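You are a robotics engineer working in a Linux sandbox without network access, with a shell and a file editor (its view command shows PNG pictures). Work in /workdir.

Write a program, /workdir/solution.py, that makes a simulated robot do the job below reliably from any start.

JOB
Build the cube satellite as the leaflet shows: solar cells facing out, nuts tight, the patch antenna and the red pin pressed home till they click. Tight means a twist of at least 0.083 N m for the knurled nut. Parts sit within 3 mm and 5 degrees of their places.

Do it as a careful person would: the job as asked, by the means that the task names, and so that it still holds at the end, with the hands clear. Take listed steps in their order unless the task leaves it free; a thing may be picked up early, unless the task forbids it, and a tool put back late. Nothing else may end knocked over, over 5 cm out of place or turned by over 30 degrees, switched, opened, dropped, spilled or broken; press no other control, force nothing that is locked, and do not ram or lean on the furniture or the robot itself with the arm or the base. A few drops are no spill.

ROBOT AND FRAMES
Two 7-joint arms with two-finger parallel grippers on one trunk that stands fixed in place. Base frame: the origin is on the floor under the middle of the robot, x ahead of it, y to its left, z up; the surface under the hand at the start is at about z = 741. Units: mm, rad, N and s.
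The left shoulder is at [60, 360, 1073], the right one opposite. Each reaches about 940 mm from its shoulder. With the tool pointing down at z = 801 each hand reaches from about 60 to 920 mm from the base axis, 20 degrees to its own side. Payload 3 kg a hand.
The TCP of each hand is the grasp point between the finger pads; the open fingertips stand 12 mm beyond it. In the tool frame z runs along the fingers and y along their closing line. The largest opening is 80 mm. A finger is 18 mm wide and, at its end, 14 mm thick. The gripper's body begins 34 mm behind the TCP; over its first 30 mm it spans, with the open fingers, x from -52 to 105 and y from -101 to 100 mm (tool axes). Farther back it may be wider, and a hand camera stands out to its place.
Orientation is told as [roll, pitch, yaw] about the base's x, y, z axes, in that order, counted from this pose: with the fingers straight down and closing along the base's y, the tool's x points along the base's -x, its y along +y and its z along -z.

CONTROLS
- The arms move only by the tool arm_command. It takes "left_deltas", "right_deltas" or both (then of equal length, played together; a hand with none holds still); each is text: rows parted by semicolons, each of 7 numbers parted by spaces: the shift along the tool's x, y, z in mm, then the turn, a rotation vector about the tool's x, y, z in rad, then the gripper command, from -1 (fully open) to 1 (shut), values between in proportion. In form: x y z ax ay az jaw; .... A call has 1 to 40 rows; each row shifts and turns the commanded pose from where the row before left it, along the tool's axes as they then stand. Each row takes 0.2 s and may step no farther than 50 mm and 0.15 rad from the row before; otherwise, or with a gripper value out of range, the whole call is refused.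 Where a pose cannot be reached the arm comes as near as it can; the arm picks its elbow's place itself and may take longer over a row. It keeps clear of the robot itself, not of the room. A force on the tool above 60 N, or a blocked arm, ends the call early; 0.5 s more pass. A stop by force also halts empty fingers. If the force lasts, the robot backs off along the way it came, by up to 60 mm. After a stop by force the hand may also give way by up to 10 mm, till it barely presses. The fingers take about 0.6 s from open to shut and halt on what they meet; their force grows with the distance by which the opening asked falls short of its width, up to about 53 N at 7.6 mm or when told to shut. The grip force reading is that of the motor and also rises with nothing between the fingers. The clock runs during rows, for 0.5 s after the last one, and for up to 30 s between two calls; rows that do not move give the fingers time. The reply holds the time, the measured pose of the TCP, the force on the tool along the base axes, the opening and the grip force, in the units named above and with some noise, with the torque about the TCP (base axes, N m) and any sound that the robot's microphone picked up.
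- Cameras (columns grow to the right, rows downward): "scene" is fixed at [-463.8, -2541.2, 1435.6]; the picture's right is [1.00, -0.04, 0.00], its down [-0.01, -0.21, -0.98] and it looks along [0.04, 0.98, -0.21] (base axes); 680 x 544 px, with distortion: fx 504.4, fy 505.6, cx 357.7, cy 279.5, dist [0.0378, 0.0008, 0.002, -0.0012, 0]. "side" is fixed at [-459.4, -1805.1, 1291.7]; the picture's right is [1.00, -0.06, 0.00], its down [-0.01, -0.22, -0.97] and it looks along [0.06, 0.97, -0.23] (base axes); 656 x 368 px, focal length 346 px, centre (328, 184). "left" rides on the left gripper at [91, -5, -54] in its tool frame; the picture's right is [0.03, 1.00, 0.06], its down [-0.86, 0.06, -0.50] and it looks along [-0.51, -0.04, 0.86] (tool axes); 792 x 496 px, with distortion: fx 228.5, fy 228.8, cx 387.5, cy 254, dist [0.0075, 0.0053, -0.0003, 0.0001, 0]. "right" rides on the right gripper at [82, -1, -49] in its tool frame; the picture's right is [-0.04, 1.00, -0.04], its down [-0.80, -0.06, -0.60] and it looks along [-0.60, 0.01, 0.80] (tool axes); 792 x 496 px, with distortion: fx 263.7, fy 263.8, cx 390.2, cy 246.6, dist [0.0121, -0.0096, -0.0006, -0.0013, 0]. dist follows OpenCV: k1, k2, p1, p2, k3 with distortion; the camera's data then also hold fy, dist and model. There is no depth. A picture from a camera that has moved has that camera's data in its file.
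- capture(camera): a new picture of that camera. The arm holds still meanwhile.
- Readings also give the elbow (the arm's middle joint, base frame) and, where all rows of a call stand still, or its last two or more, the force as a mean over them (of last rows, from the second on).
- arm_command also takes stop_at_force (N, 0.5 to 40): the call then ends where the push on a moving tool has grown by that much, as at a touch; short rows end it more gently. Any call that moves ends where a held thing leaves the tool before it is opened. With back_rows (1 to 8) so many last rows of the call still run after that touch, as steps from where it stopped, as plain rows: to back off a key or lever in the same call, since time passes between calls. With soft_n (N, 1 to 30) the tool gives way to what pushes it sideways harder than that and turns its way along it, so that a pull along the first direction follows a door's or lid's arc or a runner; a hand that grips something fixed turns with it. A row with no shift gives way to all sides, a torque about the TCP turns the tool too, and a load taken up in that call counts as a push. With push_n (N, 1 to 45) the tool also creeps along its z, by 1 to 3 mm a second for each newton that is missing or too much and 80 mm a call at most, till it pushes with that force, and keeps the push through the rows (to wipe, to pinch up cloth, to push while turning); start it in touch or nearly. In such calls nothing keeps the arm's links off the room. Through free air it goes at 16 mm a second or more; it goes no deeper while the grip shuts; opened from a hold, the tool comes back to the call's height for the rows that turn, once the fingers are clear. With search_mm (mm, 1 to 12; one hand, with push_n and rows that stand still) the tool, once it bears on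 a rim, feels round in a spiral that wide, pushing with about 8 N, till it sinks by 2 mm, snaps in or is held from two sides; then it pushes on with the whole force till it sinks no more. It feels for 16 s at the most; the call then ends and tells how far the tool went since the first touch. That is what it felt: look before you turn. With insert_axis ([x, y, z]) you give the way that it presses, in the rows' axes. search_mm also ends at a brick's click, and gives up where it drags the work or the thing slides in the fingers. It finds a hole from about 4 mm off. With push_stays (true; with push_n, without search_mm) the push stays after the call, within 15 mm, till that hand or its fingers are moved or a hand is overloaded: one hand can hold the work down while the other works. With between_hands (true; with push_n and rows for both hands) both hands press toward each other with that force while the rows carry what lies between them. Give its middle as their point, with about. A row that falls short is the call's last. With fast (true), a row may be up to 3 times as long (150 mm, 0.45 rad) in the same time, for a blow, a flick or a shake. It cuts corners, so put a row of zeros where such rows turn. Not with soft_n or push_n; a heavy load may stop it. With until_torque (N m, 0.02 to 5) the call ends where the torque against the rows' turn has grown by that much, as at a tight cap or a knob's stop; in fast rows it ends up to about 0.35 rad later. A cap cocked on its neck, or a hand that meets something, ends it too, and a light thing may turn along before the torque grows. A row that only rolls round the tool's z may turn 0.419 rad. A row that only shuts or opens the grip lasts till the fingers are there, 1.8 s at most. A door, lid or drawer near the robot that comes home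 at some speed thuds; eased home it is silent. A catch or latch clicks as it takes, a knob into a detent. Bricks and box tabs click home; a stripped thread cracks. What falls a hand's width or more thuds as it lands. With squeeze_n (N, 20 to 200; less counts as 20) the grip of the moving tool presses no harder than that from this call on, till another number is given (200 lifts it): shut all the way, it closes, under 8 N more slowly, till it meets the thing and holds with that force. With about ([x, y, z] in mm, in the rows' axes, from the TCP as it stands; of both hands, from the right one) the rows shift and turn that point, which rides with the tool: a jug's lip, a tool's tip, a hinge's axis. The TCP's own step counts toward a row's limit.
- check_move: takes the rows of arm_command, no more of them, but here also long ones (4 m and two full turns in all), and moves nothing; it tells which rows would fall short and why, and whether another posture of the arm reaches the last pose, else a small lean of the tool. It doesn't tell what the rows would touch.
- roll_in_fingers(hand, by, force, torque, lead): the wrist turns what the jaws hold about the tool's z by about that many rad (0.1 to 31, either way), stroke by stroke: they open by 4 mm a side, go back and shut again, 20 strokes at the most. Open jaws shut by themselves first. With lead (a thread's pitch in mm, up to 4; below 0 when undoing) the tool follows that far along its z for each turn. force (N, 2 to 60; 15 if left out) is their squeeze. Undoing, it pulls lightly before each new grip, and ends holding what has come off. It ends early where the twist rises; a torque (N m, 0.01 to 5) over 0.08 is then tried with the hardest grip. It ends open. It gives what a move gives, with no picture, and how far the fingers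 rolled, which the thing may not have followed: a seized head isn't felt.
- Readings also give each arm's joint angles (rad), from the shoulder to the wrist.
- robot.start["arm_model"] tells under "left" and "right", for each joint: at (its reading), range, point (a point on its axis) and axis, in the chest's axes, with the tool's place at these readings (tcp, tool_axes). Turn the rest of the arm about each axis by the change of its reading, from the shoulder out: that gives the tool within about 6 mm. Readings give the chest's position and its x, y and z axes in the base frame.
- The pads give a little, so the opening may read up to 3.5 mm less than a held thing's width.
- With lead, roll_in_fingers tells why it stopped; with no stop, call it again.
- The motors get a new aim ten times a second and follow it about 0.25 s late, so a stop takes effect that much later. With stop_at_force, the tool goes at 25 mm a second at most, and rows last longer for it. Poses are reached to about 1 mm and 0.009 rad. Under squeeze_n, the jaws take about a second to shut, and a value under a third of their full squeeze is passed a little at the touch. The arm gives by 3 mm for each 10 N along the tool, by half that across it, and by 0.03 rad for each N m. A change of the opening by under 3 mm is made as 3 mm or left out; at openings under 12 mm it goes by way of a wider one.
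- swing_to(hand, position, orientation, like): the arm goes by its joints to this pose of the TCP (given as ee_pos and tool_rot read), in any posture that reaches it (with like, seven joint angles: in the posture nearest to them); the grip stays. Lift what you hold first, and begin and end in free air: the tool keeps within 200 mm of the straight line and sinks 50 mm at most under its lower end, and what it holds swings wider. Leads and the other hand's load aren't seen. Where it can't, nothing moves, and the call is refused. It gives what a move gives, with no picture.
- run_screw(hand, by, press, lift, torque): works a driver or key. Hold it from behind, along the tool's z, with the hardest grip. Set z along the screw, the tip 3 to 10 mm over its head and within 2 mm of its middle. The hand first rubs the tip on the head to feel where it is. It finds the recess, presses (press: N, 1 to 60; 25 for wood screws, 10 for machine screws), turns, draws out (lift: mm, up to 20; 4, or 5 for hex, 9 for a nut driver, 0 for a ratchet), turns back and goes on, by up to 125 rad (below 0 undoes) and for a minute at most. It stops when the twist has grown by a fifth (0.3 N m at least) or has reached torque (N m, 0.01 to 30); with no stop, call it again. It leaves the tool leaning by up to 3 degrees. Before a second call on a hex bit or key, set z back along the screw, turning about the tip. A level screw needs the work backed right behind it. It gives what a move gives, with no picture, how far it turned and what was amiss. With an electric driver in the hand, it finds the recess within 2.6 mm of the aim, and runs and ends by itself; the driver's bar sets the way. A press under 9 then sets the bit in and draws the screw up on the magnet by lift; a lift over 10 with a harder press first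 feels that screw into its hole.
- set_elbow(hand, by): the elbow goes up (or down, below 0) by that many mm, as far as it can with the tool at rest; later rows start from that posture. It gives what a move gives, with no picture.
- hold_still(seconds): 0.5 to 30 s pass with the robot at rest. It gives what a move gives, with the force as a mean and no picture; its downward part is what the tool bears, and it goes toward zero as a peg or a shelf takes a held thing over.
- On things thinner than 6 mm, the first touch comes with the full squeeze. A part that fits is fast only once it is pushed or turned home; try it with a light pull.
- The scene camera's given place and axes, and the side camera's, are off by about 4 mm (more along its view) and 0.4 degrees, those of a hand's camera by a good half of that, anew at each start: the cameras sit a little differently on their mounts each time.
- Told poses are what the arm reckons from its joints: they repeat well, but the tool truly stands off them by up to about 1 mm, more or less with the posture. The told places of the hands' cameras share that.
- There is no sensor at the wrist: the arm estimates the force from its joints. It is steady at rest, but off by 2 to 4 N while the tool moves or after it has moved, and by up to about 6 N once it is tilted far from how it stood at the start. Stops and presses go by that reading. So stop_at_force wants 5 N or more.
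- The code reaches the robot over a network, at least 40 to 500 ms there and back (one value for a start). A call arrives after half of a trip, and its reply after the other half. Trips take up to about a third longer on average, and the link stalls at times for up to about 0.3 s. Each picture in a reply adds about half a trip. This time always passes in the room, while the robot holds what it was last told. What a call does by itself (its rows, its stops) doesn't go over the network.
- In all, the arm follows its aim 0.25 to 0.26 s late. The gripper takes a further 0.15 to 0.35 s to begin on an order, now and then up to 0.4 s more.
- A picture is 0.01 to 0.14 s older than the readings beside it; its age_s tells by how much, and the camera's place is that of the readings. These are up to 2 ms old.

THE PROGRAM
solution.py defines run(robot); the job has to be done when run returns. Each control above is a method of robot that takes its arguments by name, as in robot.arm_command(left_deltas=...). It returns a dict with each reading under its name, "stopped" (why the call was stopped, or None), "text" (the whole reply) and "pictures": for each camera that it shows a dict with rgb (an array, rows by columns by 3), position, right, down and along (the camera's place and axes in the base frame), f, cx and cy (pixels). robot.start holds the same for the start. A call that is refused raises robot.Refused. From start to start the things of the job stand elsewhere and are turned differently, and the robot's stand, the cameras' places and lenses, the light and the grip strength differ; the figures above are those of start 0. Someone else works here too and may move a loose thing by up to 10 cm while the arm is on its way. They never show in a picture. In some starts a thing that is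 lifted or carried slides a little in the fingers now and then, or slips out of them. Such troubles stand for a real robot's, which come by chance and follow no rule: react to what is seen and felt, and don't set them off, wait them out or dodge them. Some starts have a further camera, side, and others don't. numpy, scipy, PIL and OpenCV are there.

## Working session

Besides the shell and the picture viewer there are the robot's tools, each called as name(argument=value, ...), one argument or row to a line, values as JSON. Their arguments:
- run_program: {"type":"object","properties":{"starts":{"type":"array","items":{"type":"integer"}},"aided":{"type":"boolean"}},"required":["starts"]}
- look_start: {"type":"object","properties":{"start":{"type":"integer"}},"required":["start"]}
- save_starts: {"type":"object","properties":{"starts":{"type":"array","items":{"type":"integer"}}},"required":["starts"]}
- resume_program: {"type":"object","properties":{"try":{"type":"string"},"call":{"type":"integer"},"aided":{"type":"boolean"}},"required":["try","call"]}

Start 0 reads:
time_s: 0.0
left_ee_pos: [525.4, 157.9, 1056.8]
left_tool_rot: [0.0, 0.0, 0.0]
left_wrist_force: [0.0, 0.0, 0.0]
left_ft_torque: [0.0, 0.0, 0.0]
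left_gripper_width: 80.0
left_finger_force: 0.1
left_joint angles: [0.325, -0.105, 0.084, 2.229, 0.01, 1.016, 0.401]
left_elbow: [104.1, 338.0, 1395.8]
right_ee_pos: [510.5, -234.4, 1000.1]
right_tool_rot: [0.0, 0.002, 0.0]
right_wrist_force: [0.0, 0.0, 0.0]
right_ft_torque: [0.0, 0.0, 0.0]
right_gripper_width: 80.0
right_finger_force: 0.0
right_joint angles: [0.178, -0.145, 0.093, 2.431, 0.017, 0.855, 0.26]
right_elbow: [94.1, -346.1, 1398.0]
chest position: [0.1, -0.0, 1073.1]
chest axes: [[1.0, -0.0003, 0.0], [0.0003, 1.0, 0.0], [0.0, 0.0, 1.0]]
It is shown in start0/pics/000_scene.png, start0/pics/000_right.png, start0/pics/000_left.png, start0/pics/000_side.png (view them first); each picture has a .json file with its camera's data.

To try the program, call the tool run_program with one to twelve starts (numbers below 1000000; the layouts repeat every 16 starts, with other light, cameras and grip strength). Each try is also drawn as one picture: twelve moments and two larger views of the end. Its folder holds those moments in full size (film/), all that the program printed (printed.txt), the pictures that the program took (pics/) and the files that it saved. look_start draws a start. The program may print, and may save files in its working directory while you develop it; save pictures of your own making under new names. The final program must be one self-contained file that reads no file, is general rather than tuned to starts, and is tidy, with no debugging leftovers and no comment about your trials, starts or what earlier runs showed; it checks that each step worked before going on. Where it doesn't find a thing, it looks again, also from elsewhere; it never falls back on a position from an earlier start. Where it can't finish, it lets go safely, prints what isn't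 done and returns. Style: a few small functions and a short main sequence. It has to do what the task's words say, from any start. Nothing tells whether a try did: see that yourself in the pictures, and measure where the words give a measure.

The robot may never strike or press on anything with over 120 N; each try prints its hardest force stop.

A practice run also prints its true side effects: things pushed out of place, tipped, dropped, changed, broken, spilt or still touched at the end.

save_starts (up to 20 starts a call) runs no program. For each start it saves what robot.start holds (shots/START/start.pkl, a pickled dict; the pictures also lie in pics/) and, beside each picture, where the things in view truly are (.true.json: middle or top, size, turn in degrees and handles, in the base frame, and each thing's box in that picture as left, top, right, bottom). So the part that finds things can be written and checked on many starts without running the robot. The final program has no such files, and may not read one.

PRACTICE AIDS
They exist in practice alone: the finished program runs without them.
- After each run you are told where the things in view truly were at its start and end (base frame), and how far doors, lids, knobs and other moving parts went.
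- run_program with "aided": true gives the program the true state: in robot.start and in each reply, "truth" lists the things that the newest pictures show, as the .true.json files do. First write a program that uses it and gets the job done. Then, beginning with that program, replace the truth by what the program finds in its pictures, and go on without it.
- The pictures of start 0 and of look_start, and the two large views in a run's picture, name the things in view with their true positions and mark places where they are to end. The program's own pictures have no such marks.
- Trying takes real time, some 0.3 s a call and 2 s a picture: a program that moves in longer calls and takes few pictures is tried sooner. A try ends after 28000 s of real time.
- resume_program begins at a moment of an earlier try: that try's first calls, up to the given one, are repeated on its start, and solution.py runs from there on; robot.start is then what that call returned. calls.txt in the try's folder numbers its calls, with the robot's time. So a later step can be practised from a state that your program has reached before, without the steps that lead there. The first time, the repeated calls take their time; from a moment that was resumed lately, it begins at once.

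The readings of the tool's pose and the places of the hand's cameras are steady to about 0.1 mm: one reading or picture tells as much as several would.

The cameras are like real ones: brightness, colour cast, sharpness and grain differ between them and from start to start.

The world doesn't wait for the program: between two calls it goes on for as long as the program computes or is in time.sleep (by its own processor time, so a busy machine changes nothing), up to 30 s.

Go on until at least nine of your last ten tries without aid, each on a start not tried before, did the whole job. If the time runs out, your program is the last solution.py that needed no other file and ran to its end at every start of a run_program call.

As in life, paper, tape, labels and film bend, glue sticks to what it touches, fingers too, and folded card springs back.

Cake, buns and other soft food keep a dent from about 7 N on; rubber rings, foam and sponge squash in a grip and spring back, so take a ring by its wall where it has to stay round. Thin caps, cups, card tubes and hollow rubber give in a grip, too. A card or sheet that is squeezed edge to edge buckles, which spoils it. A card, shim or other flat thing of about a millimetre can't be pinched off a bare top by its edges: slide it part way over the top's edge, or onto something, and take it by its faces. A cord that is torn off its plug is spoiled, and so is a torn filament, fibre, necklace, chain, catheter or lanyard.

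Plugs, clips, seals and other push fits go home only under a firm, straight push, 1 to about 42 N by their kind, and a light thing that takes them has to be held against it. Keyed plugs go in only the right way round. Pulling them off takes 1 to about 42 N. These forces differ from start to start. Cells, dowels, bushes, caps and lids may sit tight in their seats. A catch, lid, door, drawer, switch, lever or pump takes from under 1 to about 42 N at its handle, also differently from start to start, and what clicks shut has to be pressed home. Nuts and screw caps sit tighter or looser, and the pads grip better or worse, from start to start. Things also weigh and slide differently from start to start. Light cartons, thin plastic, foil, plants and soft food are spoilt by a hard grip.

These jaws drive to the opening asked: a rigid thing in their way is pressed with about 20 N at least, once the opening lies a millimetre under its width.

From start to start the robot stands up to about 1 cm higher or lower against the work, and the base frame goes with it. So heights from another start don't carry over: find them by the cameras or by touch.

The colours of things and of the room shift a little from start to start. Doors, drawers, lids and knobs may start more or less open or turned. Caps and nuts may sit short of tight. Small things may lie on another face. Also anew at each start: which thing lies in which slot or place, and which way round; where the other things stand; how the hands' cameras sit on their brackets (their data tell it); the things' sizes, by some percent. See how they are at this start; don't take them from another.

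```bash
cd /workdir && ls -laR . | head -60 && cat start0/pics/*.json && nproc && free -g && python3 -c "import cv2, scipy, numpy, PIL; print(cv2.__version__, scipy.__version__, numpy.__version__, PIL.__version__)"
```

```text
.:
total 16
drwxr-xr-x  4 agent agent 4096 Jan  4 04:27 .
drwxr-xr-x 22 root  root  4096 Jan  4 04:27 ..
drwxr-xr-x  2 agent agent 4096 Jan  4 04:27 pics
drwxr-xr-x  3 agent agent 4096 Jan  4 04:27 start0

./pics:
total 8
drwxr-xr-x 2 agent agent 4096 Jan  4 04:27 .
drwxr-xr-x 4 agent agent 4096 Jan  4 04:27 ..

./start0:
total 12
drwxr-xr-x 3 agent agent 4096 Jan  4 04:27 .
drwxr-xr-x 4 agent agent 4096 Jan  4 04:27 ..
drwxr-xr-x 2 agent agent 4096 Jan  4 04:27 pics

./start0/pics:
total 1872
drwxr-xr-x 2 agent agent   4096 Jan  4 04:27 .
drwxr-xr-x 3 agent agent   4096 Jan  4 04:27 ..
-rw-r--r-- 1 agent agent    275 Jan  1  1970 000_left.json
-rw-r--r-- 1 agent agent 426378 Jan  1  1970 000_left.png
-rw-r--r-- 1 agent agent    277 Jan  1  1970 000_right.json
-rw-r--r-- 1 agent agent 436058 Jan  1  1970 000_right.png
-rw-r--r-- 1 agent agent    276 Jan  1  1970 000_scene.json
-rw-r--r-- 1 agent agent 585485 Jan  1  1970 000_scene.png
-rw-r--r-- 1 agent agent    197 Jan  1  1970 000_side.json
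-rw-r--r-- 1 agent agent 436838 Jan  1  1970 000_side.png
{"position": [434.9, 152.8, 1111.5], "right": [-0.0316, 0.9975, -0.0641], "down": [0.8618, 0.0597, 0.5038], "along": [0.5063, -0.0392, -0.8614], "f": 228.5, "cx": 387.5, "cy": 254.0, "fy": 228.8, "dist": [0.0075, 0.0053, -0.0003, 0.0001, 0], "model": "radial", "age_s": 0.12}{"position": [427.9, -235.5, 1049.7], "right": [0.0388, 0.9984, 0.0406], "down": [0.7978, -0.0555, 0.6003], "along": [0.6016, 0.0092, -0.7987], "f": 263.7, "cx": 390.2, "cy": 246.6, "fy": 263.8, "dist": [0.0121, -0.0096, -0.0006, -0.0013, 0], "model": "radial", "age_s": 0.109}{"position": [-463.8, -2541.2, 1435.6], "right": [0.9993, -0.0368, 0.0], "down": [-0.0079, -0.2138, -0.9769], "along": [0.0359, 0.9762, -0.2139], "f": 504.4, "cx": 357.7, "cy": 279.5, "fy": 505.6, "dist": [0.0378, 0.0008, 0.002, -0.0012, 0], "model": "radial", "age_s": 0.131}{"position": [-459.4, -1805.1, 1291.7], "right": [0.998, -0.0638, 0.0], "down": [-0.0143, -0.2246, -0.9744], "along": [0.0621, 0.9724, -0.225], "f": 345.5, "cx": 328.0, "cy": 184.0, "age_s": 0.121}2
               total        used        free      shared  buff/cache   available
Mem:               3           0           3           0           0           3
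Swap:              0           0           0
4.12.0 1.16.1 2.3.5 12.3.0
```

View /workdir/start0/pics/000_scene.png

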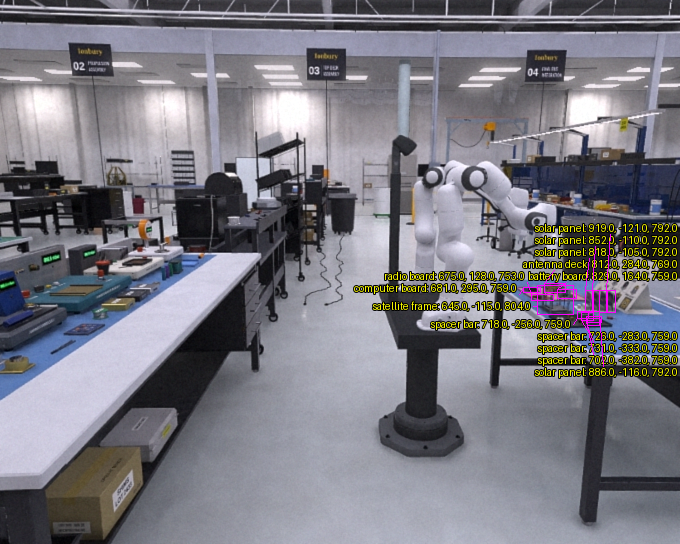

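View /workdir/start0/pics/000_right.png

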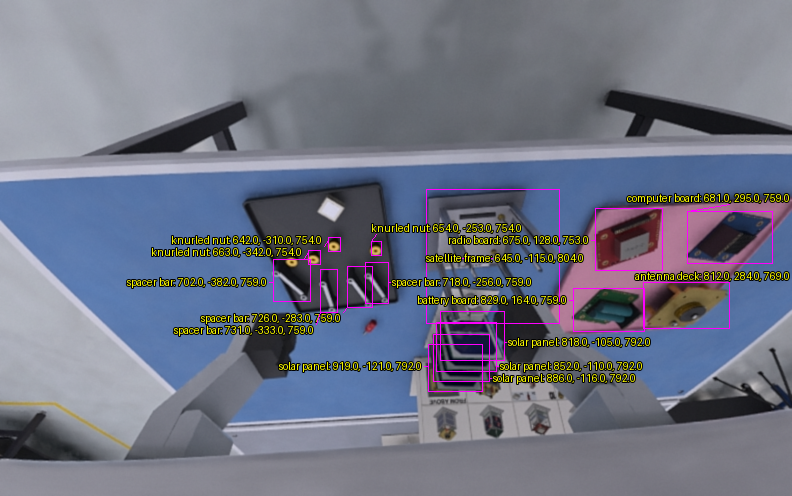

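View /workdir/start0/pics/000_left.png

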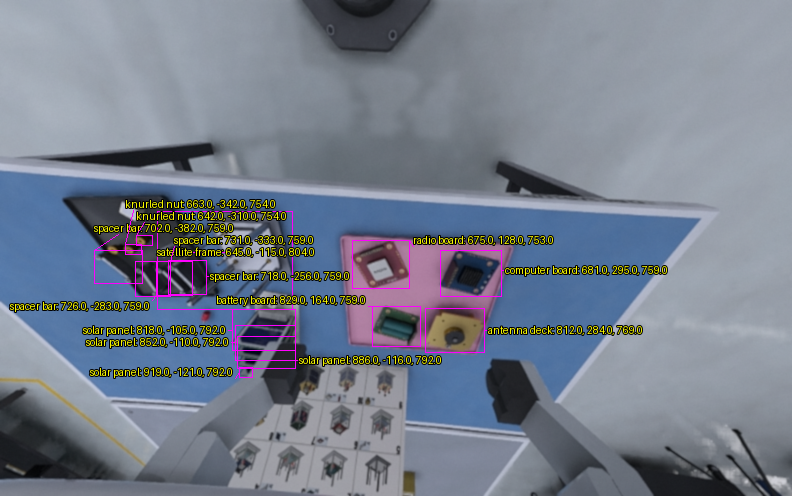

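View /workdir/start0/pics/000_side.png

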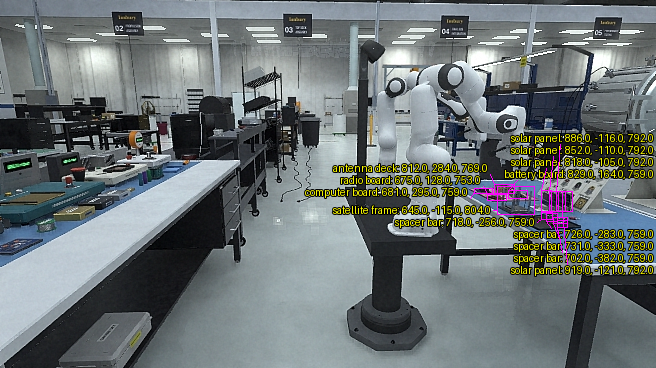

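save_starts(
  starts=[0,1,2,3,4,5,6,7,8,9,10,11,12,13,14,15],
)

```text
shots/0: start.pkl, pics/000_scene.true.json, pics/000_right.true.json, pics/000_left.true.json, pics/000_side.true.json
shots/1: start.pkl, pics/000_scene.true.json, pics/000_right.true.json, pics/000_left.true.json, pics/000_side.true.json
shots/2: start.pkl, pics/000_scene.true.json, pics/000_right.true.json, pics/000_left.true.json, pics/000_side.true.json
shots/3: start.pkl, pics/000_scene.true.json, pics/000_right.true.json, pics/000_left.true.json, pics/000_side.true.json
shots/4: start.pkl, pics/000_scene.true.json, pics/000_right.true.json, pics/000_left.true.json, pics/000_side.true.json
shots/5: start.pkl, pics/000_scene.true.json, pics/000_right.true.json, pics/000_left.true.json, pics/000_side.true.json
shots/6: start.pkl, pics/000_scene.true.json, pics/000_right.true.json, pics/000_left.true.json, pics/000_side.true.json
shots/7: start.pkl, pics/000_scene.true.json, pics/000_right.true.json, pics/000_left.true.json, pics/000_side.true.json
shots/8: start.pkl, pics/000_scene.true.json, pics/000_right.true.json, pics/000_left.true.json, pics/000_side.true.json
shots/9: start.pkl, pics/000_scene.true.json, pics/000_right.true.json, pics/000_left.true.json, pics/000_side.true.json
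shots/10: start.pkl, pics/000_scene.true.json, pics/000_right.true.json, pics/000_left.true.json, pics/000_side.true.json
shots/11: start.pkl, pics/000_scene.true.json, pics/000_right.true.json, pics/000_left.true.json, pics/000_side.true.json
shots/12: start.pkl, pics/000_scene.true.json, pics/000_right.true.json, pics/000_left.true.json, pics/000_side.true.json
shots/13: start.pkl, pics/000_scene.true.json, pics/000_right.true.json, pics/000_left.true.json, pics/000_side.true.json
shots/14: start.pkl, pics/000_scene.true.json, pics/000_right.true.json, pics/000_left.true.json, pics/000_side.true.json
shots/15: start.pkl, pics/000_scene.true.json, pics/000_right.true.json, pics/000_left.true.json, pics/000_side.true.json
```

```bash
cd /workdir && ls shots/0 shots/0/pics && cat shots/0/pics/000_right.true.json && echo && cat shots/0/pics/000_left.true.json && python3 -c "
import pickle
d=pickle.load(open('shots/0/start.pkl','rb'))
for k,v in d.items():
    if k=='pictures':
        for c,p in v.items(): print(c,{a:(b if a!='rgb' else b.shape) for a,b in p.items()})
    else: print(k,repr(v))
"
```

```text
shots/0:
pics
start.pkl

shots/0/pics:
000_left.json
000_left.png
000_left.true.json
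000_right.json
000_right.png
000_right.true.json
000_scene.json
000_scene.png
000_scene.true.json
000_side.json
000_side.png
000_side.true.json
{"time_s": 0.0, "things": [{"name": "satellite frame", "centre": [645.0, -115.0, 804.0], "size": [127.0, 127.0, 125.0], "yaw": 92.0, "tilt": 0, "foot_top_z": [741.0, 866.0], "box": [426, 189, 559, 323]}, {"name": "battery board", "centre": [829.0, 164.0, 759.0], "size": [86.0, 86.0, 29.0], "yaw": -17.0, "tilt": 0, "foot_top_z": [745.0, 774.0], "box": [573, 288, 644, 331]}, {"name": "spacer bar", "centre": [718.0, -256.0, 759.0], "size": [10.0, 68.0, 27.0], "yaw": -68.0, "tilt": 0, "foot_top_z": [745.0, 773.0], "box": [365, 262, 388, 303]}, {"name": "spacer bar", "centre": [726.0, -283.0, 759.0], "size": [10.0, 68.0, 27.0], "yaw": -68.0, "tilt": 0, "foot_top_z": [745.0, 773.0], "box": [347, 266, 372, 307]}, {"name": "computer board", "centre": [681.0, 295.0, 759.0], "size": [86.0, 86.0, 29.0], "yaw": 168.0, "tilt": 0, "foot_top_z": [745.0, 774.0], "box": [687, 211, 772, 263]}, {"name": "spacer bar", "centre": [731.0, -333.0, 759.0], "size": [10.0, 68.0, 27.0], "yaw": 94.0, "tilt": 0, "foot_top_z": [745.0, 773.0], "box": [320, 269, 337, 312]}, {"name": "spacer bar", "centre": [702.0, -382.0, 759.0], "size": [10.0, 68.0, 27.0], "yaw": 117.0, "tilt": 0, "foot_top_z": [745.0, 773.0], "box": [273, 259, 310, 301]}, {"name": "radio board", "centre": [675.0, 128.0, 753.0], "size": [86.0, 86.0, 16.0], "yaw": 116.0, "tilt": 0, "foot_top_z": [745.0, 760.0], "box": [595, 208, 662, 270]}, {"name": "antenna deck", "centre": [812.0, 284.0, 769.0], "size": [98.0, 98.0, 48.0], "yaw": 80.0, "tilt": 0, "foot_top_z": [745.0, 793.0], "box": [643, 282, 729, 328]}, {"name": "solar panel", "centre": [818.0, -105.0, 792.0], "size": [86.0, 2.0, 92.0], "yaw":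 -99.0, "tilt": 1, "foot_top_z": [746.0, 838.0], "box": [440, 311, 504, 360]}, {"name": "solar panel", "centre": [852.0, -110.0, 792.0], "size": [86.0, 2.0, 92.0], "yaw": -99.0, "tilt": 1, "foot_top_z": [746.0, 838.0], "box": [436, 322, 496, 371]}, {"name": "solar panel", "centre": [886.0, -116.0, 792.0], "size": [86.0, 2.0, 92.0], "yaw": -99.0, "tilt": 1, "foot_top_z": [746.0, 838.0], "box": [433, 334, 489, 381]}, {"name": "solar panel", "centre": [919.0, -121.0, 792.0], "size": [86.0, 2.0, 92.0], "yaw": -99.0, "tilt": 1, "foot_top_z": [746.0, 838.0], "box": [428, 344, 482, 391]}, {"name": "knurled nut", "centre": [654.0, -253.0, 754.0], "size": [16.0, 16.0, 17.0], "yaw": -36.0, "tilt": 0, "foot_top_z": [745.0, 762.0], "box": [371, 241, 381, 255]}, {"name": "knurled nut", "centre": [642.0, -310.0, 754.0], "size": [16.0, 16.0, 17.0], "yaw": 131.0, "tilt": 0, "foot_top_z": [745.0, 762.0], "box": [328, 237, 340, 251]}, {"name": "knurled nut", "centre": [663.0, -342.0, 754.0], "size": [16.0, 16.0, 17.0], "yaw": -165.0, "tilt": 0, "foot_top_z": [745.0, 762.0], "box": [308, 250, 320, 264]}]}
{"time_s": 0.0, "things": [{"name": "satellite frame", "centre": [645.0, -115.0, 804.0], "size": [127.0, 127.0, 125.0], "yaw": 92.0, "tilt": 0, "foot_top_z": [741.0, 866.0], "box": [157, 211, 292, 309]}, {"name": "battery board", "centre": [829.0, 164.0, 759.0], "size": [86.0, 86.0, 29.0], "yaw": -17.0, "tilt": 0, "foot_top_z": [745.0, 774.0], "box": [372, 306, 420, 346]}, {"name": "spacer bar", "centre": [718.0, -256.0, 759.0], "size": [10.0, 68.0, 27.0], "yaw": -68.0, "tilt": 0, "foot_top_z": [745.0, 773.0], "box": [168, 260, 206, 294]}, {"name": "spacer bar", "centre": [726.0, -283.0, 759.0], "size": [10.0, 68.0, 27.0], "yaw": -68.0, "tilt": 0, "foot_top_z": [745.0, 773.0], "box": [156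, 261, 192, 295]}, {"name": "computer board", "centre": [681.0, 295.0, 759.0], "size": [86.0, 86.0, 29.0], "yaw": 168.0, "tilt": 0, "foot_top_z": [745.0, 774.0], "box": [440, 250, 501, 296]}, {"name": "spacer bar", "centre": [731.0, -333.0, 759.0], "size": [10.0, 68.0, 27.0], "yaw": 94.0, "tilt": 0, "foot_top_z": [745.0, 773.0], "box": [135, 261, 170, 296]}, {"name": "spacer bar", "centre": [702.0, -382.0, 759.0], "size": [10.0, 68.0, 27.0], "yaw": 117.0, "tilt": 0, "foot_top_z": [745.0, 773.0], "box": [94, 250, 142, 283]}, {"name": "radio board", "centre": [675.0, 128.0, 753.0], "size": [86.0, 86.0, 16.0], "yaw": 116.0, "tilt": 0, "foot_top_z": [745.0, 760.0], "box": [352, 240, 409, 288]}, {"name": "antenna deck", "centre": [812.0, 284.0, 769.0], "size": [98.0, 98.0, 48.0], "yaw": 80.0, "tilt": 0, "foot_top_z": [745.0, 793.0], "box": [425, 308, 484, 352]}, {"name": "solar panel", "centre": [818.0, -105.0, 792.0], "size": [86.0, 2.0, 92.0], "yaw": -99.0, "tilt": 1, "foot_top_z": [746.0, 838.0], "box": [232, 309, 295, 350]}, {"name": "solar panel", "centre": [852.0, -110.0, 792.0], "size": [86.0, 2.0, 92.0], "yaw": -99.0, "tilt": 1, "foot_top_z": [746.0, 838.0], "box": [235, 325, 295, 360]}, {"name": "solar panel", "centre": [886.0, -116.0, 792.0], "size": [86.0, 2.0, 92.0], "yaw": -99.0, "tilt": 1, "foot_top_z": [746.0, 838.0], "box": [237, 336, 295, 368]}, {"name": "solar panel", "centre": [919.0, -121.0, 792.0], "size": [86.0, 2.0, 92.0], "yaw": -99.0, "tilt": 1, "foot_top_z": [746.0, 838.0], "box": [239, 367, 252, 377]}, {"name": "knurled nut", "centre": [654.0, -253.0, 754.0], "size": [16.0, 16.0, 17.0], "yaw": -36.0, "tilt": 0, "foot_top_z": [745.0, 762.0]}, {"name": "knurled nut", "centre": [642.0, -310.0, 754.0], "size": [16.0, 16.0, 17.0], "yaw": 131.0, "tilt": 0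, "foot_top_z": [745.0, 762.0], "box": [136, 235, 152, 245]}, {"name": "knurled nut", "centre": [663.0, -342.0, 754.0], "size": [16.0, 16.0, 17.0], "yaw": -165.0, "tilt": 0, "foot_top_z": [745.0, 762.0], "box": [125, 244, 141, 254]}]}stopped None
text 'time_s: 0.0\nleft_ee_pos: [525.4, 157.9, 1056.8]\nleft_tool_rot: [0.0, 0.0, 0.0]\nleft_wrist_force: [0.0, 0.0, 0.0]\nleft_ft_torque: [0.0, 0.0, 0.0]\nleft_gripper_width: 80.0\nleft_finger_force: 0.1\nleft_joint angles: [0.325, -0.105, 0.084, 2.229, 0.01, 1.016, 0.401]\nleft_elbow: [104.1, 338.0, 1395.8]\nright_ee_pos: [510.5, -234.4, 1000.1]\nright_tool_rot: [0.0, 0.002, 0.0]\nright_wrist_force: [0.0, 0.0, 0.0]\nright_ft_torque: [0.0, 0.0, 0.0]\nright_gripper_width: 80.0\nright_finger_force: 0.0\nright_joint angles: [0.178, -0.145, 0.093, 2.431, 0.017, 0.855, 0.26]\nright_elbow: [94.1, -346.1, 1398.0]\nchest position: [0.1, -0.0, 1073.1]\nchest axes: [[1.0, -0.0003, 0.0], [0.0003, 1.0, 0.0], [0.0, 0.0, 1.0]]'
time_s 0.0
left_ee_pos [525.4, 157.9, 1056.8]
left_tool_rot [0.0, 0.0, 0.0]
left_wrist_force [0.0, 0.0, 0.0]
left_ft_torque [0.0, 0.0, 0.0]
left_gripper_width 80.0
left_finger_force 0.1
left_joint angles [0.325, -0.105, 0.084, 2.229, 0.01, 1.016, 0.401]
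left_elbow [104.1, 338.0, 1395.8]
right_ee_pos [510.5, -234.4, 1000.1]
right_tool_rot [0.0, 0.002, 0.0]
right_wrist_force [0.0, 0.0, 0.0]
right_ft_torque [0.0, 0.0, 0.0]
right_gripper_width 80.0
right_finger_force 0.0
right_joint angles [0.178, -0.145, 0.093, 2.431, 0.017, 0.855, 0.26]
right_elbow [94.1, -346.1, 1398.0]
chest position [0.1, -0.0, 1073.1]
chest axes [[1.0, -0.0003, 0.0], [0.0003, 1.0, 0.0], [0.0, 0.0, 1.0]]
scene {'position': array([ -463.8, -2541.2,  1435.6]), 'right': array([ 0.9993, -0.0368,  0.    ]), 'down': array([-0.0079, -0.2138, -0.9769]), 'along': array([ 0.0359,  0.9762, -0.2139]), 'f': 504.4, 'cx': 357.7, 'cy': 279.5, 'fy': 505.6, 'dist': array([ 0.0378,  0.0008,  0.002 , -0.0012,  0.    ]), 'model': 'radial', 'age_s': 0.131, 'rgb': (544, 680, 3)}
right {'position': array([ 427.9, -235.5, 1049.7]), 'right': array([0.0388, 0.9984, 0.0406]), 'down': array([ 0.7978, -0.0555,  0.6003]), 'along': array([ 0.6016,  0.0092, -0.7987]), 'f': 263.7, 'cx': 390.2, 'cy': 246.6, 'fy': 263.8, 'dist': array([ 0.0121, -0.0096, -0.0006, -0.0013,  0.    ]), 'model': 'radial', 'age_s': 0.109, 'rgb': (496, 792, 3)}
left {'position': array([ 434.9,  152.8, 1111.5]), 'right': array([-0.0316,  0.9975, -0.0641]), 'down': array([0.8618, 0.0597, 0.5038]), 'along': array([ 0.5063, -0.0392, -0.8614]), 'f': 228.5, 'cx': 387.5, 'cy': 254.0, 'fy': 228.8, 'dist': array([ 0.0075,  0.0053, -0.0003,  0.0001,  0.    ]), 'model': 'radial', 'age_s': 0.12, 'rgb': (496, 792, 3)}
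side {'position': array([ -459.4, -1805.1,  1291.7]), 'right': array([ 0.998 , -0.0638,  0.    ]), 'down': array([-0.0143, -0.2246, -0.9744]), 'along': array([ 0.0621,  0.9724, -0.225 ]), 'f': 345.5, 'cx': 328.0, 'cy': 184.0, 'age_s': 0.121, 'rgb': (368, 656, 3)}
arm_model {'left': {'at': [0.32446, -0.10402, 0.0829, 2.22879, 0.01047, 1.01665, 0.40143], 'range': [[-2.86234, 2.86234], [-1.72788, 1.72788], [-2.86234, 2.86234], [0.10472, 3.03687], [-2.86234, 2.86234], [-0.57596, 3.12414], [-3.64774, 2.07694]], 'point': [[60.0, 360.0, 0.0], [60.0, 360.0, 0.0], [28.9, 370.5, 314.3], [104.2, 337.9, 322.8], [444.4, 192.6, 190.8], [444.4, 192.6, 190.8], [525.4, 158.2, 83.8]], 'axis': [[0.0, 0.0, -1.0], [0.3187, 0.9478, 0.0], [0.0985, -0.0331, -0.9946], [0.3958, 0.9183, 0.0086], [-0.7826, 0.3323, 0.5264], [0.3907, 0.9205, -0.0004], [0.0003, 0.0003, 1.0]], 'slides': [False, False, False, False, False, False, False], 'tcp': [525.3, 158.1, -16.2], 'tool_axes': [[-1.0, 0.0, 0.0003], [0.0, 1.0, -0.0003], [-0.0003, -0.0003, -1.0]]}, 'right': {'at': [0.17837, -0.14416, 0.0932, 2.43142, 0.01763, 0.85521, 0.25918], 'range': [[-2.86234, 2.86234], [-1.72788, 1.72788], [-2.86234, 2.86234], [0.10472, 3.03687], [-2.86234, 2.86234], [-0.57596, 3.12414], [-3.64774, 2.07694]], 'point': [[60.0, -360.0, 0.0], [60.0, -360.0, 0.0], [15.3, -368.1, 312.7], [94.0, -346.1, 324.5], [425.8, -256.7, 134.3], [425.8, -256.7, 134.3], [510.7, -234.2, 27.2]], 'axis': [[0.0, 0.0, 1.0], [-0.1774, 0.9841, 0.0], [-0.1414, -0.0255, 0.9896], [-0.2673, 0.9635, -0.0134], [0.7286, 0.193, -0.6572], [-0.2561, 0.9667, 0.0], [-0.0014, -0.0004, -1.0]], 'slides': [False, False, False, False, False, False, False], 'tcp': [510.5, -234.2, -72.8], 'tool_axes': [[-1.0, 0.0003, 0.0014], [0.0003, 1.0, -0.0004], [-0.0014, -0.0004, -1.0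]]}}
```

```bash
cd /workdir && python3 -c "
import json,pickle,glob
for s in range(16):
    d=pickle.load(open(f'shots/{s}/start.pkl','rb'))
    print('== start',s,d['left_ee_pos'],d['left_tool_rot'],d['right_ee_pos'],d['right_tool_rot'],d['chest position'],[(c,p['rgb'].shape,p['f']) for c,p in d['pictures'].items()])
    seen={}
    for f in glob.glob(f'shots/{s}/pics/*.true.json'):
        for t in json.load(open(f))['things']:
            seen[(t['name'],tuple(t['centre']))]=t
    for k in sorted(seen):
        t=seen[k]
        print('  ',t['name'],t['centre'],t['size'],t['yaw'],t['tilt'],t['foot_top_z'],{a:b for a,b in t.items() if a not in ('name','centre','size','yaw','tilt','foot_top_z','box')} or '')
" > truth_all.txt; head -120 truth_all.txt; grep == truth_all.txt
```

```text
== start 0 [525.4, 157.9, 1056.8] [0.0, 0.0, 0.0] [510.5, -234.4, 1000.1] [0.0, 0.002, 0.0] [0.1, -0.0, 1073.1] [('scene', (544, 680, 3), 504.4), ('right', (496, 792, 3), 263.7), ('left', (496, 792, 3), 228.5), ('side', (368, 656, 3), 345.5)]
   antenna deck [812.0, 284.0, 769.0] [98.0, 98.0, 48.0] 80.0 0 [745.0, 793.0] 
   battery board [829.0, 164.0, 759.0] [86.0, 86.0, 29.0] -17.0 0 [745.0, 774.0] 
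   computer board [681.0, 295.0, 759.0] [86.0, 86.0, 29.0] 168.0 0 [745.0, 774.0] 
   knurled nut [642.0, -310.0, 754.0] [16.0, 16.0, 17.0] 131.0 0 [745.0, 762.0] 
   knurled nut [654.0, -253.0, 754.0] [16.0, 16.0, 17.0] -36.0 0 [745.0, 762.0] 
   knurled nut [663.0, -342.0, 754.0] [16.0, 16.0, 17.0] -165.0 0 [745.0, 762.0] 
   radio board [675.0, 128.0, 753.0] [86.0, 86.0, 16.0] 116.0 0 [745.0, 760.0] 
   satellite frame [645.0, -115.0, 804.0] [127.0, 127.0, 125.0] 92.0 0 [741.0, 866.0] 
   solar panel [818.0, -105.0, 792.0] [86.0, 2.0, 92.0] -99.0 1 [746.0, 838.0] 
   solar panel [852.0, -110.0, 792.0] [86.0, 2.0, 92.0] -99.0 1 [746.0, 838.0] 
   solar panel [886.0, -116.0, 792.0] [86.0, 2.0, 92.0] -99.0 1 [746.0, 838.0] 
   solar panel [919.0, -121.0, 792.0] [86.0, 2.0, 92.0] -99.0 1 [746.0, 838.0] 
   spacer bar [702.0, -382.0, 759.0] [10.0, 68.0, 27.0] 117.0 0 [745.0, 773.0] 
   spacer bar [718.0, -256.0, 759.0] [10.0, 68.0, 27.0] -68.0 0 [745.0, 773.0] 
   spacer bar [726.0, -283.0, 759.0] [10.0, 68.0, 27.0] -68.0 0 [745.0, 773.0] 
   spacer bar [731.0, -333.0, 759.0] [10.0, 68.0, 27.0] 94.0 0 [745.0, 773.0] 
== start 1 [486.9, 353.1, 1009.0] [0.0, 0.0, 0.0] [659.4, -164.7, 1106.7] [0.0, 0.0, 0.0] [-0.1, 0.0, 1073.0] [('scene', (544, 680, 3), 344.7), ('right', (496, 792, 3), 207.6), ('left', (496, 792, 3), 279.1), ('side', (368, 656, 3), 415.7)]
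   antenna deck [670.0, 446.0, 777.0] [98.0, 98.0, 48.0] -69.0 0 [753.0, 801.0] 
   battery board [814.0, 366.0, 768.0] [86.0, 86.0, 29.0] 49.0 0 [753.0, 782.0] 
   computer board [777.0, 506.0, 768.0] [86.0, 86.0, 29.0] -169.0 0 [753.0, 782.0] 
   knurled nut [670.0, -204.0, 761.0] [16.0, 16.0, 17.0] -104.0 0 [753.0, 770.0] 
   knurled nut [680.0, -147.0, 761.0] [16.0, 16.0, 17.0] -99.0 0 [753.0, 770.0] 
   knurled nut [704.0, -237.0, 761.0] [16.0, 16.0, 17.0] 151.0 0 [753.0, 770.0] 
   radio board [700.0, 311.0, 761.0] [86.0, 86.0, 16.0] -114.0 0 [753.0, 769.0] 
   satellite frame [641.0, 29.0, 812.0] [128.0, 128.0, 126.0] -172.0 0 [749.0, 875.0] 
   solar panel [798.0, 31.0, 800.0] [86.0, 2.0, 92.0] -86.0 1 [754.0, 846.0] 
   solar panel [832.0, 33.0, 800.0] [86.0, 2.0, 92.0] -86.0 1 [754.0, 846.0] 
   solar panel [866.0, 35.0, 800.0] [86.0, 2.0, 92.0] -86.0 1 [754.0, 846.0] 
   solar panel [901.0, 38.0, 800.0] [86.0, 2.0, 92.0] -86.0 1 [754.0, 846.0] 
   spacer bar [734.0, -137.0, 767.0] [10.0, 69.0, 27.0] -72.0 0 [753.0, 780.0] 
   spacer bar [743.0, -183.0, 767.0] [10.0, 69.0, 27.0] -98.0 0 [753.0, 780.0] 
   spacer bar [769.0, -269.0, 767.0] [10.0, 69.0, 27.0] 128.0 0 [753.0, 780.0] 
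   spacer bar [782.0, -231.0, 767.0] [10.0, 69.0, 27.0] 111.0 0 [753.0, 780.0] 
== start 2 [533.6, 263.2, 1094.2] [0.0, 0.0, 0.001] [609.8, -200.3, 1026.2] [0.002, 0.002, -0.004] [-0.1, -0.1, 1073.1] [('scene', (544, 680, 3), 343.3), ('right', (496, 792, 3), 272.6), ('left', (496, 792, 3), 230.5), ('side', (368, 656, 3), 505.5)]
   antenna deck [741.0, 400.0, 763.0] [96.0, 96.0, 47.0] 93.0 0 [739.0, 787.0] 
   battery board [873.0, 294.0, 754.0] [85.0, 85.0, 28.0] -13.0 0 [739.0, 768.0] 
   computer board [857.0, 419.0, 754.0] [85.0, 85.0, 28.0] -151.0 0 [739.0, 768.0] 
   knurled nut [711.0, -315.0, 748.0] [15.0, 15.0, 16.0] -73.0 0 [740.0, 756.0] 
   knurled nut [736.0, -338.0, 748.0] [15.0, 15.0, 16.0] 24.0 0 [740.0, 756.0] 
   knurled nut [749.0, -239.0, 748.0] [15.0, 15.0, 16.0] 167.0 0 [740.0, 756.0] 
   radio board [770.0, 246.0, 747.0] [85.0, 85.0, 15.0] 104.0 0 [739.0, 755.0] 
   satellite frame [837.0, 9.0, 797.0] [125.0, 125.0, 123.0] -30.0 0 [735.0, 858.0] 
   solar panel [707.0, -152.0, 785.0] [85.0, 2.0, 90.0] -100.0 1 [740.0, 830.0] 
   solar panel [740.0, -158.0, 785.0] [85.0, 2.0, 90.0] -100.0 1 [740.0, 830.0] 
   solar panel [773.0, -164.0, 785.0] [85.0, 2.0, 90.0] -100.0 1 [740.0, 830.0] 
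   solar panel [806.0, -169.0, 785.0] [85.0, 2.0, 90.0] -100.0 1 [740.0, 830.0] 
   spacer bar [800.0, -401.0, 753.0] [10.0, 67.0, 27.0] -147.0 0 [740.0, 766.0] 
   spacer bar [809.0, -275.0, 753.0] [10.0, 67.0, 27.0] 68.0 0 [740.0, 766.0] 
   spacer bar [810.0, -304.0, 753.0] [10.0, 67.0, 27.0] -116.0 0 [740.0, 766.0] 
   spacer bar [815.0, -338.0, 753.0] [10.0, 67.0, 27.0] -109.0 0 [740.0, 766.0] 
== start 3 [559.8, 277.2, 1028.0] [0.0, -0.002, 0.0] [496.6, -228.5, 1026.0] [0.0, 0.002, 0.002] [0.2, 0.1, 1073.1] [('scene', (544, 680, 3), 376.1), ('right', (496, 792, 3), 224.0), ('left', (496, 792, 3), 184.2), ('side', (368, 656, 3), 339.5)]
   antenna deck [668.0, -274.0, 775.0] [96.0, 96.0, 47.0] -93.0 0 [751.0, 798.0] 
   battery board [788.0, -414.0, 765.0] [84.0, 84.0, 28.0] -172.0 0 [751.0, 779.0] 
   computer board [789.0, -287.0, 765.0] [84.0, 84.0, 28.0] 130.0 0 [751.0, 779.0] 
   knurled nut [700.0, 354.0, 760.0] [15.0, 15.0, 16.0] -12.0 0 [751.0, 768.0] 
   knurled nut [753.0, 365.0, 760.0] [15.0, 15.0, 16.0] -104.0 0 [751.0, 768.0] 
   knurled nut [800.0, 349.0, 760.0] [15.0, 15.0, 16.0] 58.0 0 [751.0, 768.0] 
   radio board [646.0, -399.0, 759.0] [84.0, 84.0, 15.0] -42.0 0 [751.0, 766.0] 
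   satellite frame [782.0, 80.0, 809.0] [125.0, 125.0, 123.0] -107.0 0 [747.0, 870.0] 
   solar panel [732.0, -65.0, 797.0] [84.0, 2.0, 90.0] -101.0 1 [752.0, 842.0] 
   solar panel [765.0, -72.0, 797.0] [84.0, 2.0, 90.0] -101.0 1 [752.0, 842.0] 
   solar panel [798.0, -79.0, 797.0] [84.0, 2.0, 90.0] -101.0 1 [752.0, 842.0] 
   solar panel [831.0, -85.0, 797.0] [84.0, 2.0, 90.0] -101.0 1 [752.0, 842.0] 
   spacer bar [659.0, 287.0, 765.0] [10.0, 67.0, 27.0] -180.0 0 [751.0, 778.0] 
   spacer bar [713.0, 297.0, 765.0] [10.0, 67.0, 27.0] -21.0 0 [751.0, 778.0] 
   spacer bar [755.0, 303.0, 765.0] [10.0, 67.0, 27.0] -180.0 0 [751.0, 778.0] 
   spacer bar [792.0, 275.0, 765.0] [10.0, 67.0, 27.0] 147.0 0 [751.0, 778.0] 
== start 4 [444.9, 256.3, 987.0] [0.0, 0.0, -0.002] [403.4, -601.4, 1033.9] [0.0, 0.0, 0.0] [0.1, -0.1, 1073.0] [('scene', (544, 680, 3), 320.6), ('right', (496, 792, 3), 230.8), ('left', (496, 792, 3), 257.4), ('side', (368, 656, 3), 379.0)]
   antenna deck [600.0, 403.0, 759.0] [94.0, 94.0, 46.0] 51.0 0 [736.0, 782.0] 
   battery board [735.0, 299.0, 750.0] [82.0, 82.0, 28.0] 101.0 0 [736.0, 763.0] 
   computer board [724.0, 412.0, 750.0] [82.0, 82.0, 28.0] -169.0 0 [736.0, 763.0] 
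   knurled nut [722.0, -247.0, 744.0] [15.0, 15.0, 16.0] 103.0 0 [736.0, 752.0] 
   knurled nut [740.0, -301.0, 744.0] [15.0, 15.0, 16.0] -123.0 0 [736.0, 752.0] 
   knurled nut [767.0, -337.0, 744.0] [15.0, 15.0, 16.0] 2.0 0 [736.0, 752.0] 
   radio board [598.0, 287.0, 743.0] [82.0, 82.0, 15.0] 75.0 0 [736.0, 751.0] 
   satellite frame [668.0, 68.0, 792.0] [122.0, 122.0, 120.0] 22.0 0 [732.0, 852.0] 
   solar panel [752.0, -47.0, 781.0] [82.0, 2.0, 88.0] -73.0 1 [737.0, 825.0] 
   solar panel [784.0, -38.0, 781.0] [82.0, 2.0, 88.0] -73.0 1 [737.0, 825.0] 
   solar panel [815.0, -28.0, 781.0] [82.0, 2.0, 88.0] -73.0 1 [737.0, 825.0] 
   solar panel [846.0, -19.0, 781.0] [82.0, 2.0, 88.0] -73.0 1 [737.0, 825.0] 
   spacer bar [765.0, -185.0, 749.0] [9.0, 65.0, 26.0] 128.0 0 [736.0, 763.0] 
   spacer bar [769.0, -243.0, 749.0] [9.0, 65.0, 26.0] -1.0 0 [736.0, 763.0] 
   spacer bar [831.0, -268.0, 749.0] [9.0, 65.0, 26.0] 130.0 0 [736.0, 763.0] 
   spacer bar [861.0, -296.0, 749.0] [9.0, 65.0, 26.0] 105.0 0 [736.0, 763.0] 
== start 5 [542.2, 262.4, 1102.2] [0.0, 0.0, 0.0] [587.7, -140.9, 1009.1] [0.0, 0.0, 0.0] [-0.0, -0.0, 1073.1] [('scene', (544, 680, 3), 376.1), ('right', (496, 792, 3), 265.1), ('left', (496, 792, 3), 234.9), ('side', (368, 656, 3), 313.2)]
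   antenna deck [771.0, 393.0, 778.0] [98.0, 98.0, 48.0] 66.0 0 [754.0, 802.0] 
   battery board [791.0, 274.0, 768.0] [86.0, 86.0, 29.0] 91.0 0 [754.0, 783.0] 
   computer board [646.0, 391.0, 768.0] [86.0, 86.0, 29.0] -179.0 0 [754.0, 783.0] 
   knurled nut [700.0, -260.0, 762.0] [16.0, 16.0, 17.0] 116.0 0 [754.0, 770.0] 
   knurled nut [707.0, -307.0, 762.0] [16.0, 16.0, 17.0] 43.0 0 [754.0, 770.0] 
   knurled nut [718.0, -216.0, 762.0] [16.0, 16.0, 17.0] 132.0 0 [754.0, 770.0] 
   radio board [659.0, 270.0, 762.0] [86.0, 86.0, 16.0] -27.0 0 [754.0, 770.0] 
   satellite frame [705.0, 78.0, 812.0] [127.0, 127.0, 125.0] -111.0 0 [750.0, 875.0] 
   solar panel [761.0, -71.0, 801.0] [86.0, 2.0, 92.0] -93.0 1 [755.0, 847.0] 
   solar panel [795.0, -73.0, 801.0] [86.0, 2.0, 92.0] -93.0 1 [755.0, 847.0] 
   solar panel [829.0, -75.0, 801.0] [86.0, 2.0, 92.0] -93.0 1 [755.0, 847.0] 
   solar panel [863.0, -77.0, 801.0] [86.0, 2.0, 92.0] -93.0 1 [755.0, 847.0] 
   spacer bar [780.0, -252.0, 767.0] [10.0, 69.0, 27.0] 78.0 0 [754.0, 781.0] 
   spacer bar [785.0, -324.0, 767.0] [10.0, 69.0, 27.0] 73.0 0 [754.0, 781.0] 
   spacer bar [790.0, -285.0, 767.0] [10.0, 69.0, 27.0] 88.0 0 [754.0, 781.0] 
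   spacer bar [800.0, -367.0, 767.0] [10.0, 69.0, 27.0] 101.0 0 [754.0, 781.0] 
== start 6 [623.8, 212.6, 1060.0] [0.002, 0.0, 0.002] [617.7, -254.1, 1067.3] [0.0, 0.0, 0.0] [-0.1, 0.1, 1073.0] [('scene', (544, 680, 3), 567.1), ('right', (496, 792, 3), 347.8), ('left', (496, 792, 3), 261.7), ('side', (368, 656, 3), 454.2)]
   antenna deck [764.0, 367.0, 776.0] [93.0, 93.0, 45.0] -2.0 0 [754.0, 799.0] 
   battery board [886.0, 323.0, 767.0] [82.0, 82.0, 27.0] -74.0 0 [754.0, 781.0] 
   computer board [889.0, 186.0, 767.0] [82.0, 82.0, 27.0] -55.0 0 [754.0, 781.0] 
   knurled nut [737.0, -391.0, 762.0] [15.0, 15.0, 16.0] 107.0 0 [754.0, 770.0] 
   knurled nut [750.0, -363.0, 762.0] [15.0, 15.0, 16.0] 69.0 0 [754.0, 770.0] 
   knurled nut [762.0, -332.0, 762.0] [15.0, 15.0, 16.0] -23.0 0 [754.0, 770.0] 
   radio board [747.0, 202.0, 761.0] [82.0, 82.0, 15.0] -33.0 0 [754.0, 768.0] 
   satellite frame [688.0, 39.0, 809.0] [120.0, 120.0, 119.0] -88.0 0 [750.0, 868.0] 
   solar panel [715.0, -170.0, 798.0] [82.0, 2.0, 87.0] -94.0 1 [754.0, 841.0] 
   solar panel [747.0, -172.0, 798.0] [82.0, 2.0, 87.0] -94.0 1 [754.0, 841.0] 
   solar panel [780.0, -174.0, 798.0] [82.0, 2.0, 87.0] -94.0 1 [754.0, 841.0] 
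   solar panel [812.0, -177.0, 798.0] [82.0, 2.0, 87.0] -94.0 1 [754.0, 841.0] 
   spacer bar [782.0, -433.0, 767.0] [9.0, 65.0, 26.0] -88.0 0 [754.0, 780.0] 
   spacer bar [805.0, -471.0, 767.0] [9.0, 65.0, 26.0] -55.0 0 [754.0, 780.0] 
   spacer bar [809.0, -387.0, 767.0] [9.0, 65.0, 26.0] 66.0 0 [754.0, 780.0] 
   spacer bar [830.0, -350.0, 767.0] [9.0, 65.0, 26.0] 102.0 0 [754.0, 780.0] 
== start 7 [589.4, 279.4, 1065.0] [-0.002, 0.002, 0.001] [512.6, -275.5, 1013.2] [0.0, 0.0, 0.0] [0.0, 0.1, 1073.0] [('scene', (544, 680, 3), 390.7), ('right', (496, 792, 3), 209.6), ('left', (496, 792, 3), 231.1), ('side', (368, 656, 3), 364.6)]
== start 0 [525.4, 157.9, 1056.8] [0.0, 0.0, 0.0] [510.5, -234.4, 1000.1] [0.0, 0.002, 0.0] [0.1, -0.0, 1073.1] [('scene', (544, 680, 3), 504.4), ('right', (496, 792, 3), 263.7), ('left', (496, 792, 3), 228.5), ('side', (368, 656, 3), 345.5)]
== start 1 [486.9, 353.1, 1009.0] [0.0, 0.0, 0.0] [659.4, -164.7, 1106.7] [0.0, 0.0, 0.0] [-0.1, 0.0, 1073.0] [('scene', (544, 680, 3), 344.7), ('right', (496, 792, 3), 207.6), ('left', (496, 792, 3), 279.1), ('side', (368, 656, 3), 415.7)]
== start 2 [533.6, 263.2, 1094.2] [0.0, 0.0, 0.001] [609.8, -200.3, 1026.2] [0.002, 0.002, -0.004] [-0.1, -0.1, 1073.1] [('scene', (544, 680, 3), 343.3), ('right', (496, 792, 3), 272.6), ('left', (496, 792, 3), 230.5), ('side', (368, 656, 3), 505.5)]
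== start 3 [559.8, 277.2, 1028.0] [0.0, -0.002, 0.0] [496.6, -228.5, 1026.0] [0.0, 0.002, 0.002] [0.2, 0.1, 1073.1] [('scene', (544, 680, 3), 376.1), ('right', (496, 792, 3), 224.0), ('left', (496, 792, 3), 184.2), ('side', (368, 656, 3), 339.5)]
== start 4 [444.9, 256.3, 987.0] [0.0, 0.0, -0.002] [403.4, -601.4, 1033.9] [0.0, 0.0, 0.0] [0.1, -0.1, 1073.0] [('scene', (544, 680, 3), 320.6), ('right', (496, 792, 3), 230.8), ('left', (496, 792, 3), 257.4), ('side', (368, 656, 3), 379.0)]
== start 5 [542.2, 262.4, 1102.2] [0.0, 0.0, 0.0] [587.7, -140.9, 1009.1] [0.0, 0.0, 0.0] [-0.0, -0.0, 1073.1] [('scene', (544, 680, 3), 376.1), ('right', (496, 792, 3), 265.1), ('left', (496, 792, 3), 234.9), ('side', (368, 656, 3), 313.2)]
== start 6 [623.8, 212.6, 1060.0] [0.002, 0.0, 0.002] [617.7, -254.1, 1067.3] [0.0, 0.0, 0.0] [-0.1, 0.1, 1073.0] [('scene', (544, 680, 3), 567.1), ('right', (496, 792, 3), 347.8), ('left', (496, 792, 3), 261.7), ('side', (368, 656, 3), 454.2)]
== start 7 [589.4, 279.4, 1065.0] [-0.002, 0.002, 0.001] [512.6, -275.5, 1013.2] [0.0, 0.0, 0.0] [0.0, 0.1, 1073.0] [('scene', (544, 680, 3), 390.7), ('right', (496, 792, 3), 209.6), ('left', (496, 792, 3), 231.1), ('side', (368, 656, 3), 364.6)]
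== start 8 [561.7, 319.5, 1000.7] [0.0, 0.0, 0.0] [523.7, -136.3, 1084.6] [-0.001, 0.0, 0.0] [0.0, -0.1, 1072.9] [('scene', (544, 680, 3), 376.8), ('right', (496, 792, 3), 225.2), ('left', (496, 792, 3), 291.8), ('side', (368, 656, 3), 394.8)]
== start 9 [550.0, 277.5, 1014.4] [0.0, -0.002, 0.002] [499.2, -235.2, 1054.5] [0.0, 0.0, 0.0] [0.0, 0.1, 1072.9] [('scene', (544, 680, 3), 325.3), ('right', (496, 792, 3), 309.0), ('left', (496, 792, 3), 250.0), ('side', (368, 656, 3), 360.0)]
== start 10 [581.1, 291.6, 992.0] [0.0, 0.002, 0.002] [624.3, -147.8, 1079.5] [0.0, 0.0, 0.0] [-0.0, -0.0, 1073.0] [('scene', (544, 680, 3), 340.1), ('right', (496, 792, 3), 208.2), ('left', (496, 792, 3), 237.7), ('side', (368, 656, 3), 505.5)]
== start 11 [475.1, 199.1, 1001.4] [0.0, 0.0, 0.0] [543.2, -243.0, 1044.3] [0.0, 0.0, 0.0] [0.1, 0.2, 1073.0] [('scene', (544, 680, 3), 345.3), ('right', (496, 792, 3), 241.9), ('left', (496, 792, 3), 222.9), ('side', (368, 656, 3), 408.7)]
== start 12 [527.2, 319.6, 997.7] [0.0, 0.0, 0.0] [647.5, -186.8, 1063.9] [0.0, 0.002, -0.002] [-0.2, 0.2, 1073.2] [('scene', (544, 680, 3), 330.0), ('right', (496, 792, 3), 227.2), ('left', (496, 792, 3), 270.6), ('side', (368, 656, 3), 438.8)]
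== start 13 [468.1, 257.6, 1006.8] [0.0, -0.004, 0.0] [570.8, -230.8, 983.6] [0.0, 0.0, -0.002] [-0.0, 0.2, 1072.9] [('scene', (544, 680, 3), 353.1), ('right', (496, 792, 3), 212.1), ('left', (496, 792, 3), 199.9), ('side', (368, 656, 3), 406.8)]
== start 14 [544.5, 172.3, 1011.7] [0.0, 0.0, 0.0] [497.5, -167.9, 1008.3] [0.0, 0.0, -0.002] [0.1, -0.1, 1073.0] [('scene', (544, 680, 3), 322.6), ('right', (496, 792, 3), 222.6), ('left', (496, 792, 3), 248.7), ('side', (368, 656, 3), 457.2)]
== start 15 [508.4, 113.3, 1039.9] [0.0, 0.0, -0.001] [403.5, -328.1, 1021.7] [0.0, 0.002, 0.0] [-0.1, -0.1, 1073.0] [('scene', (544, 680, 3), 416.3), ('right', (496, 792, 3), 271.6), ('left', (496, 792, 3), 243.4), ('side', (368, 656, 3), 412.7)]
```

```bash
cd /workdir && mkdir -p v && python3 -c "
import cv2,numpy as np
ims=[cv2.imread(f'shots/{s}/pics/000_left.png') for s in range(16)]
ims=[cv2.resize(i,(594,372)) for i in ims]
cv2.imwrite('v/m1.png',np.vstack([np.hstack(ims[i*3:i*3+3]) for i in range(3)]))
ims=[cv2.imread(f'shots/{s}/pics/000_right.png') for s in range(16)]
ims=[cv2.resize(i,(594,372)) for i in ims]
cv2.imwrite('v/m2.png',np.vstack([np.hstack(ims[i*3:i*3+3]) for i in range(3)]))
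"
```

```text
(no output)
```

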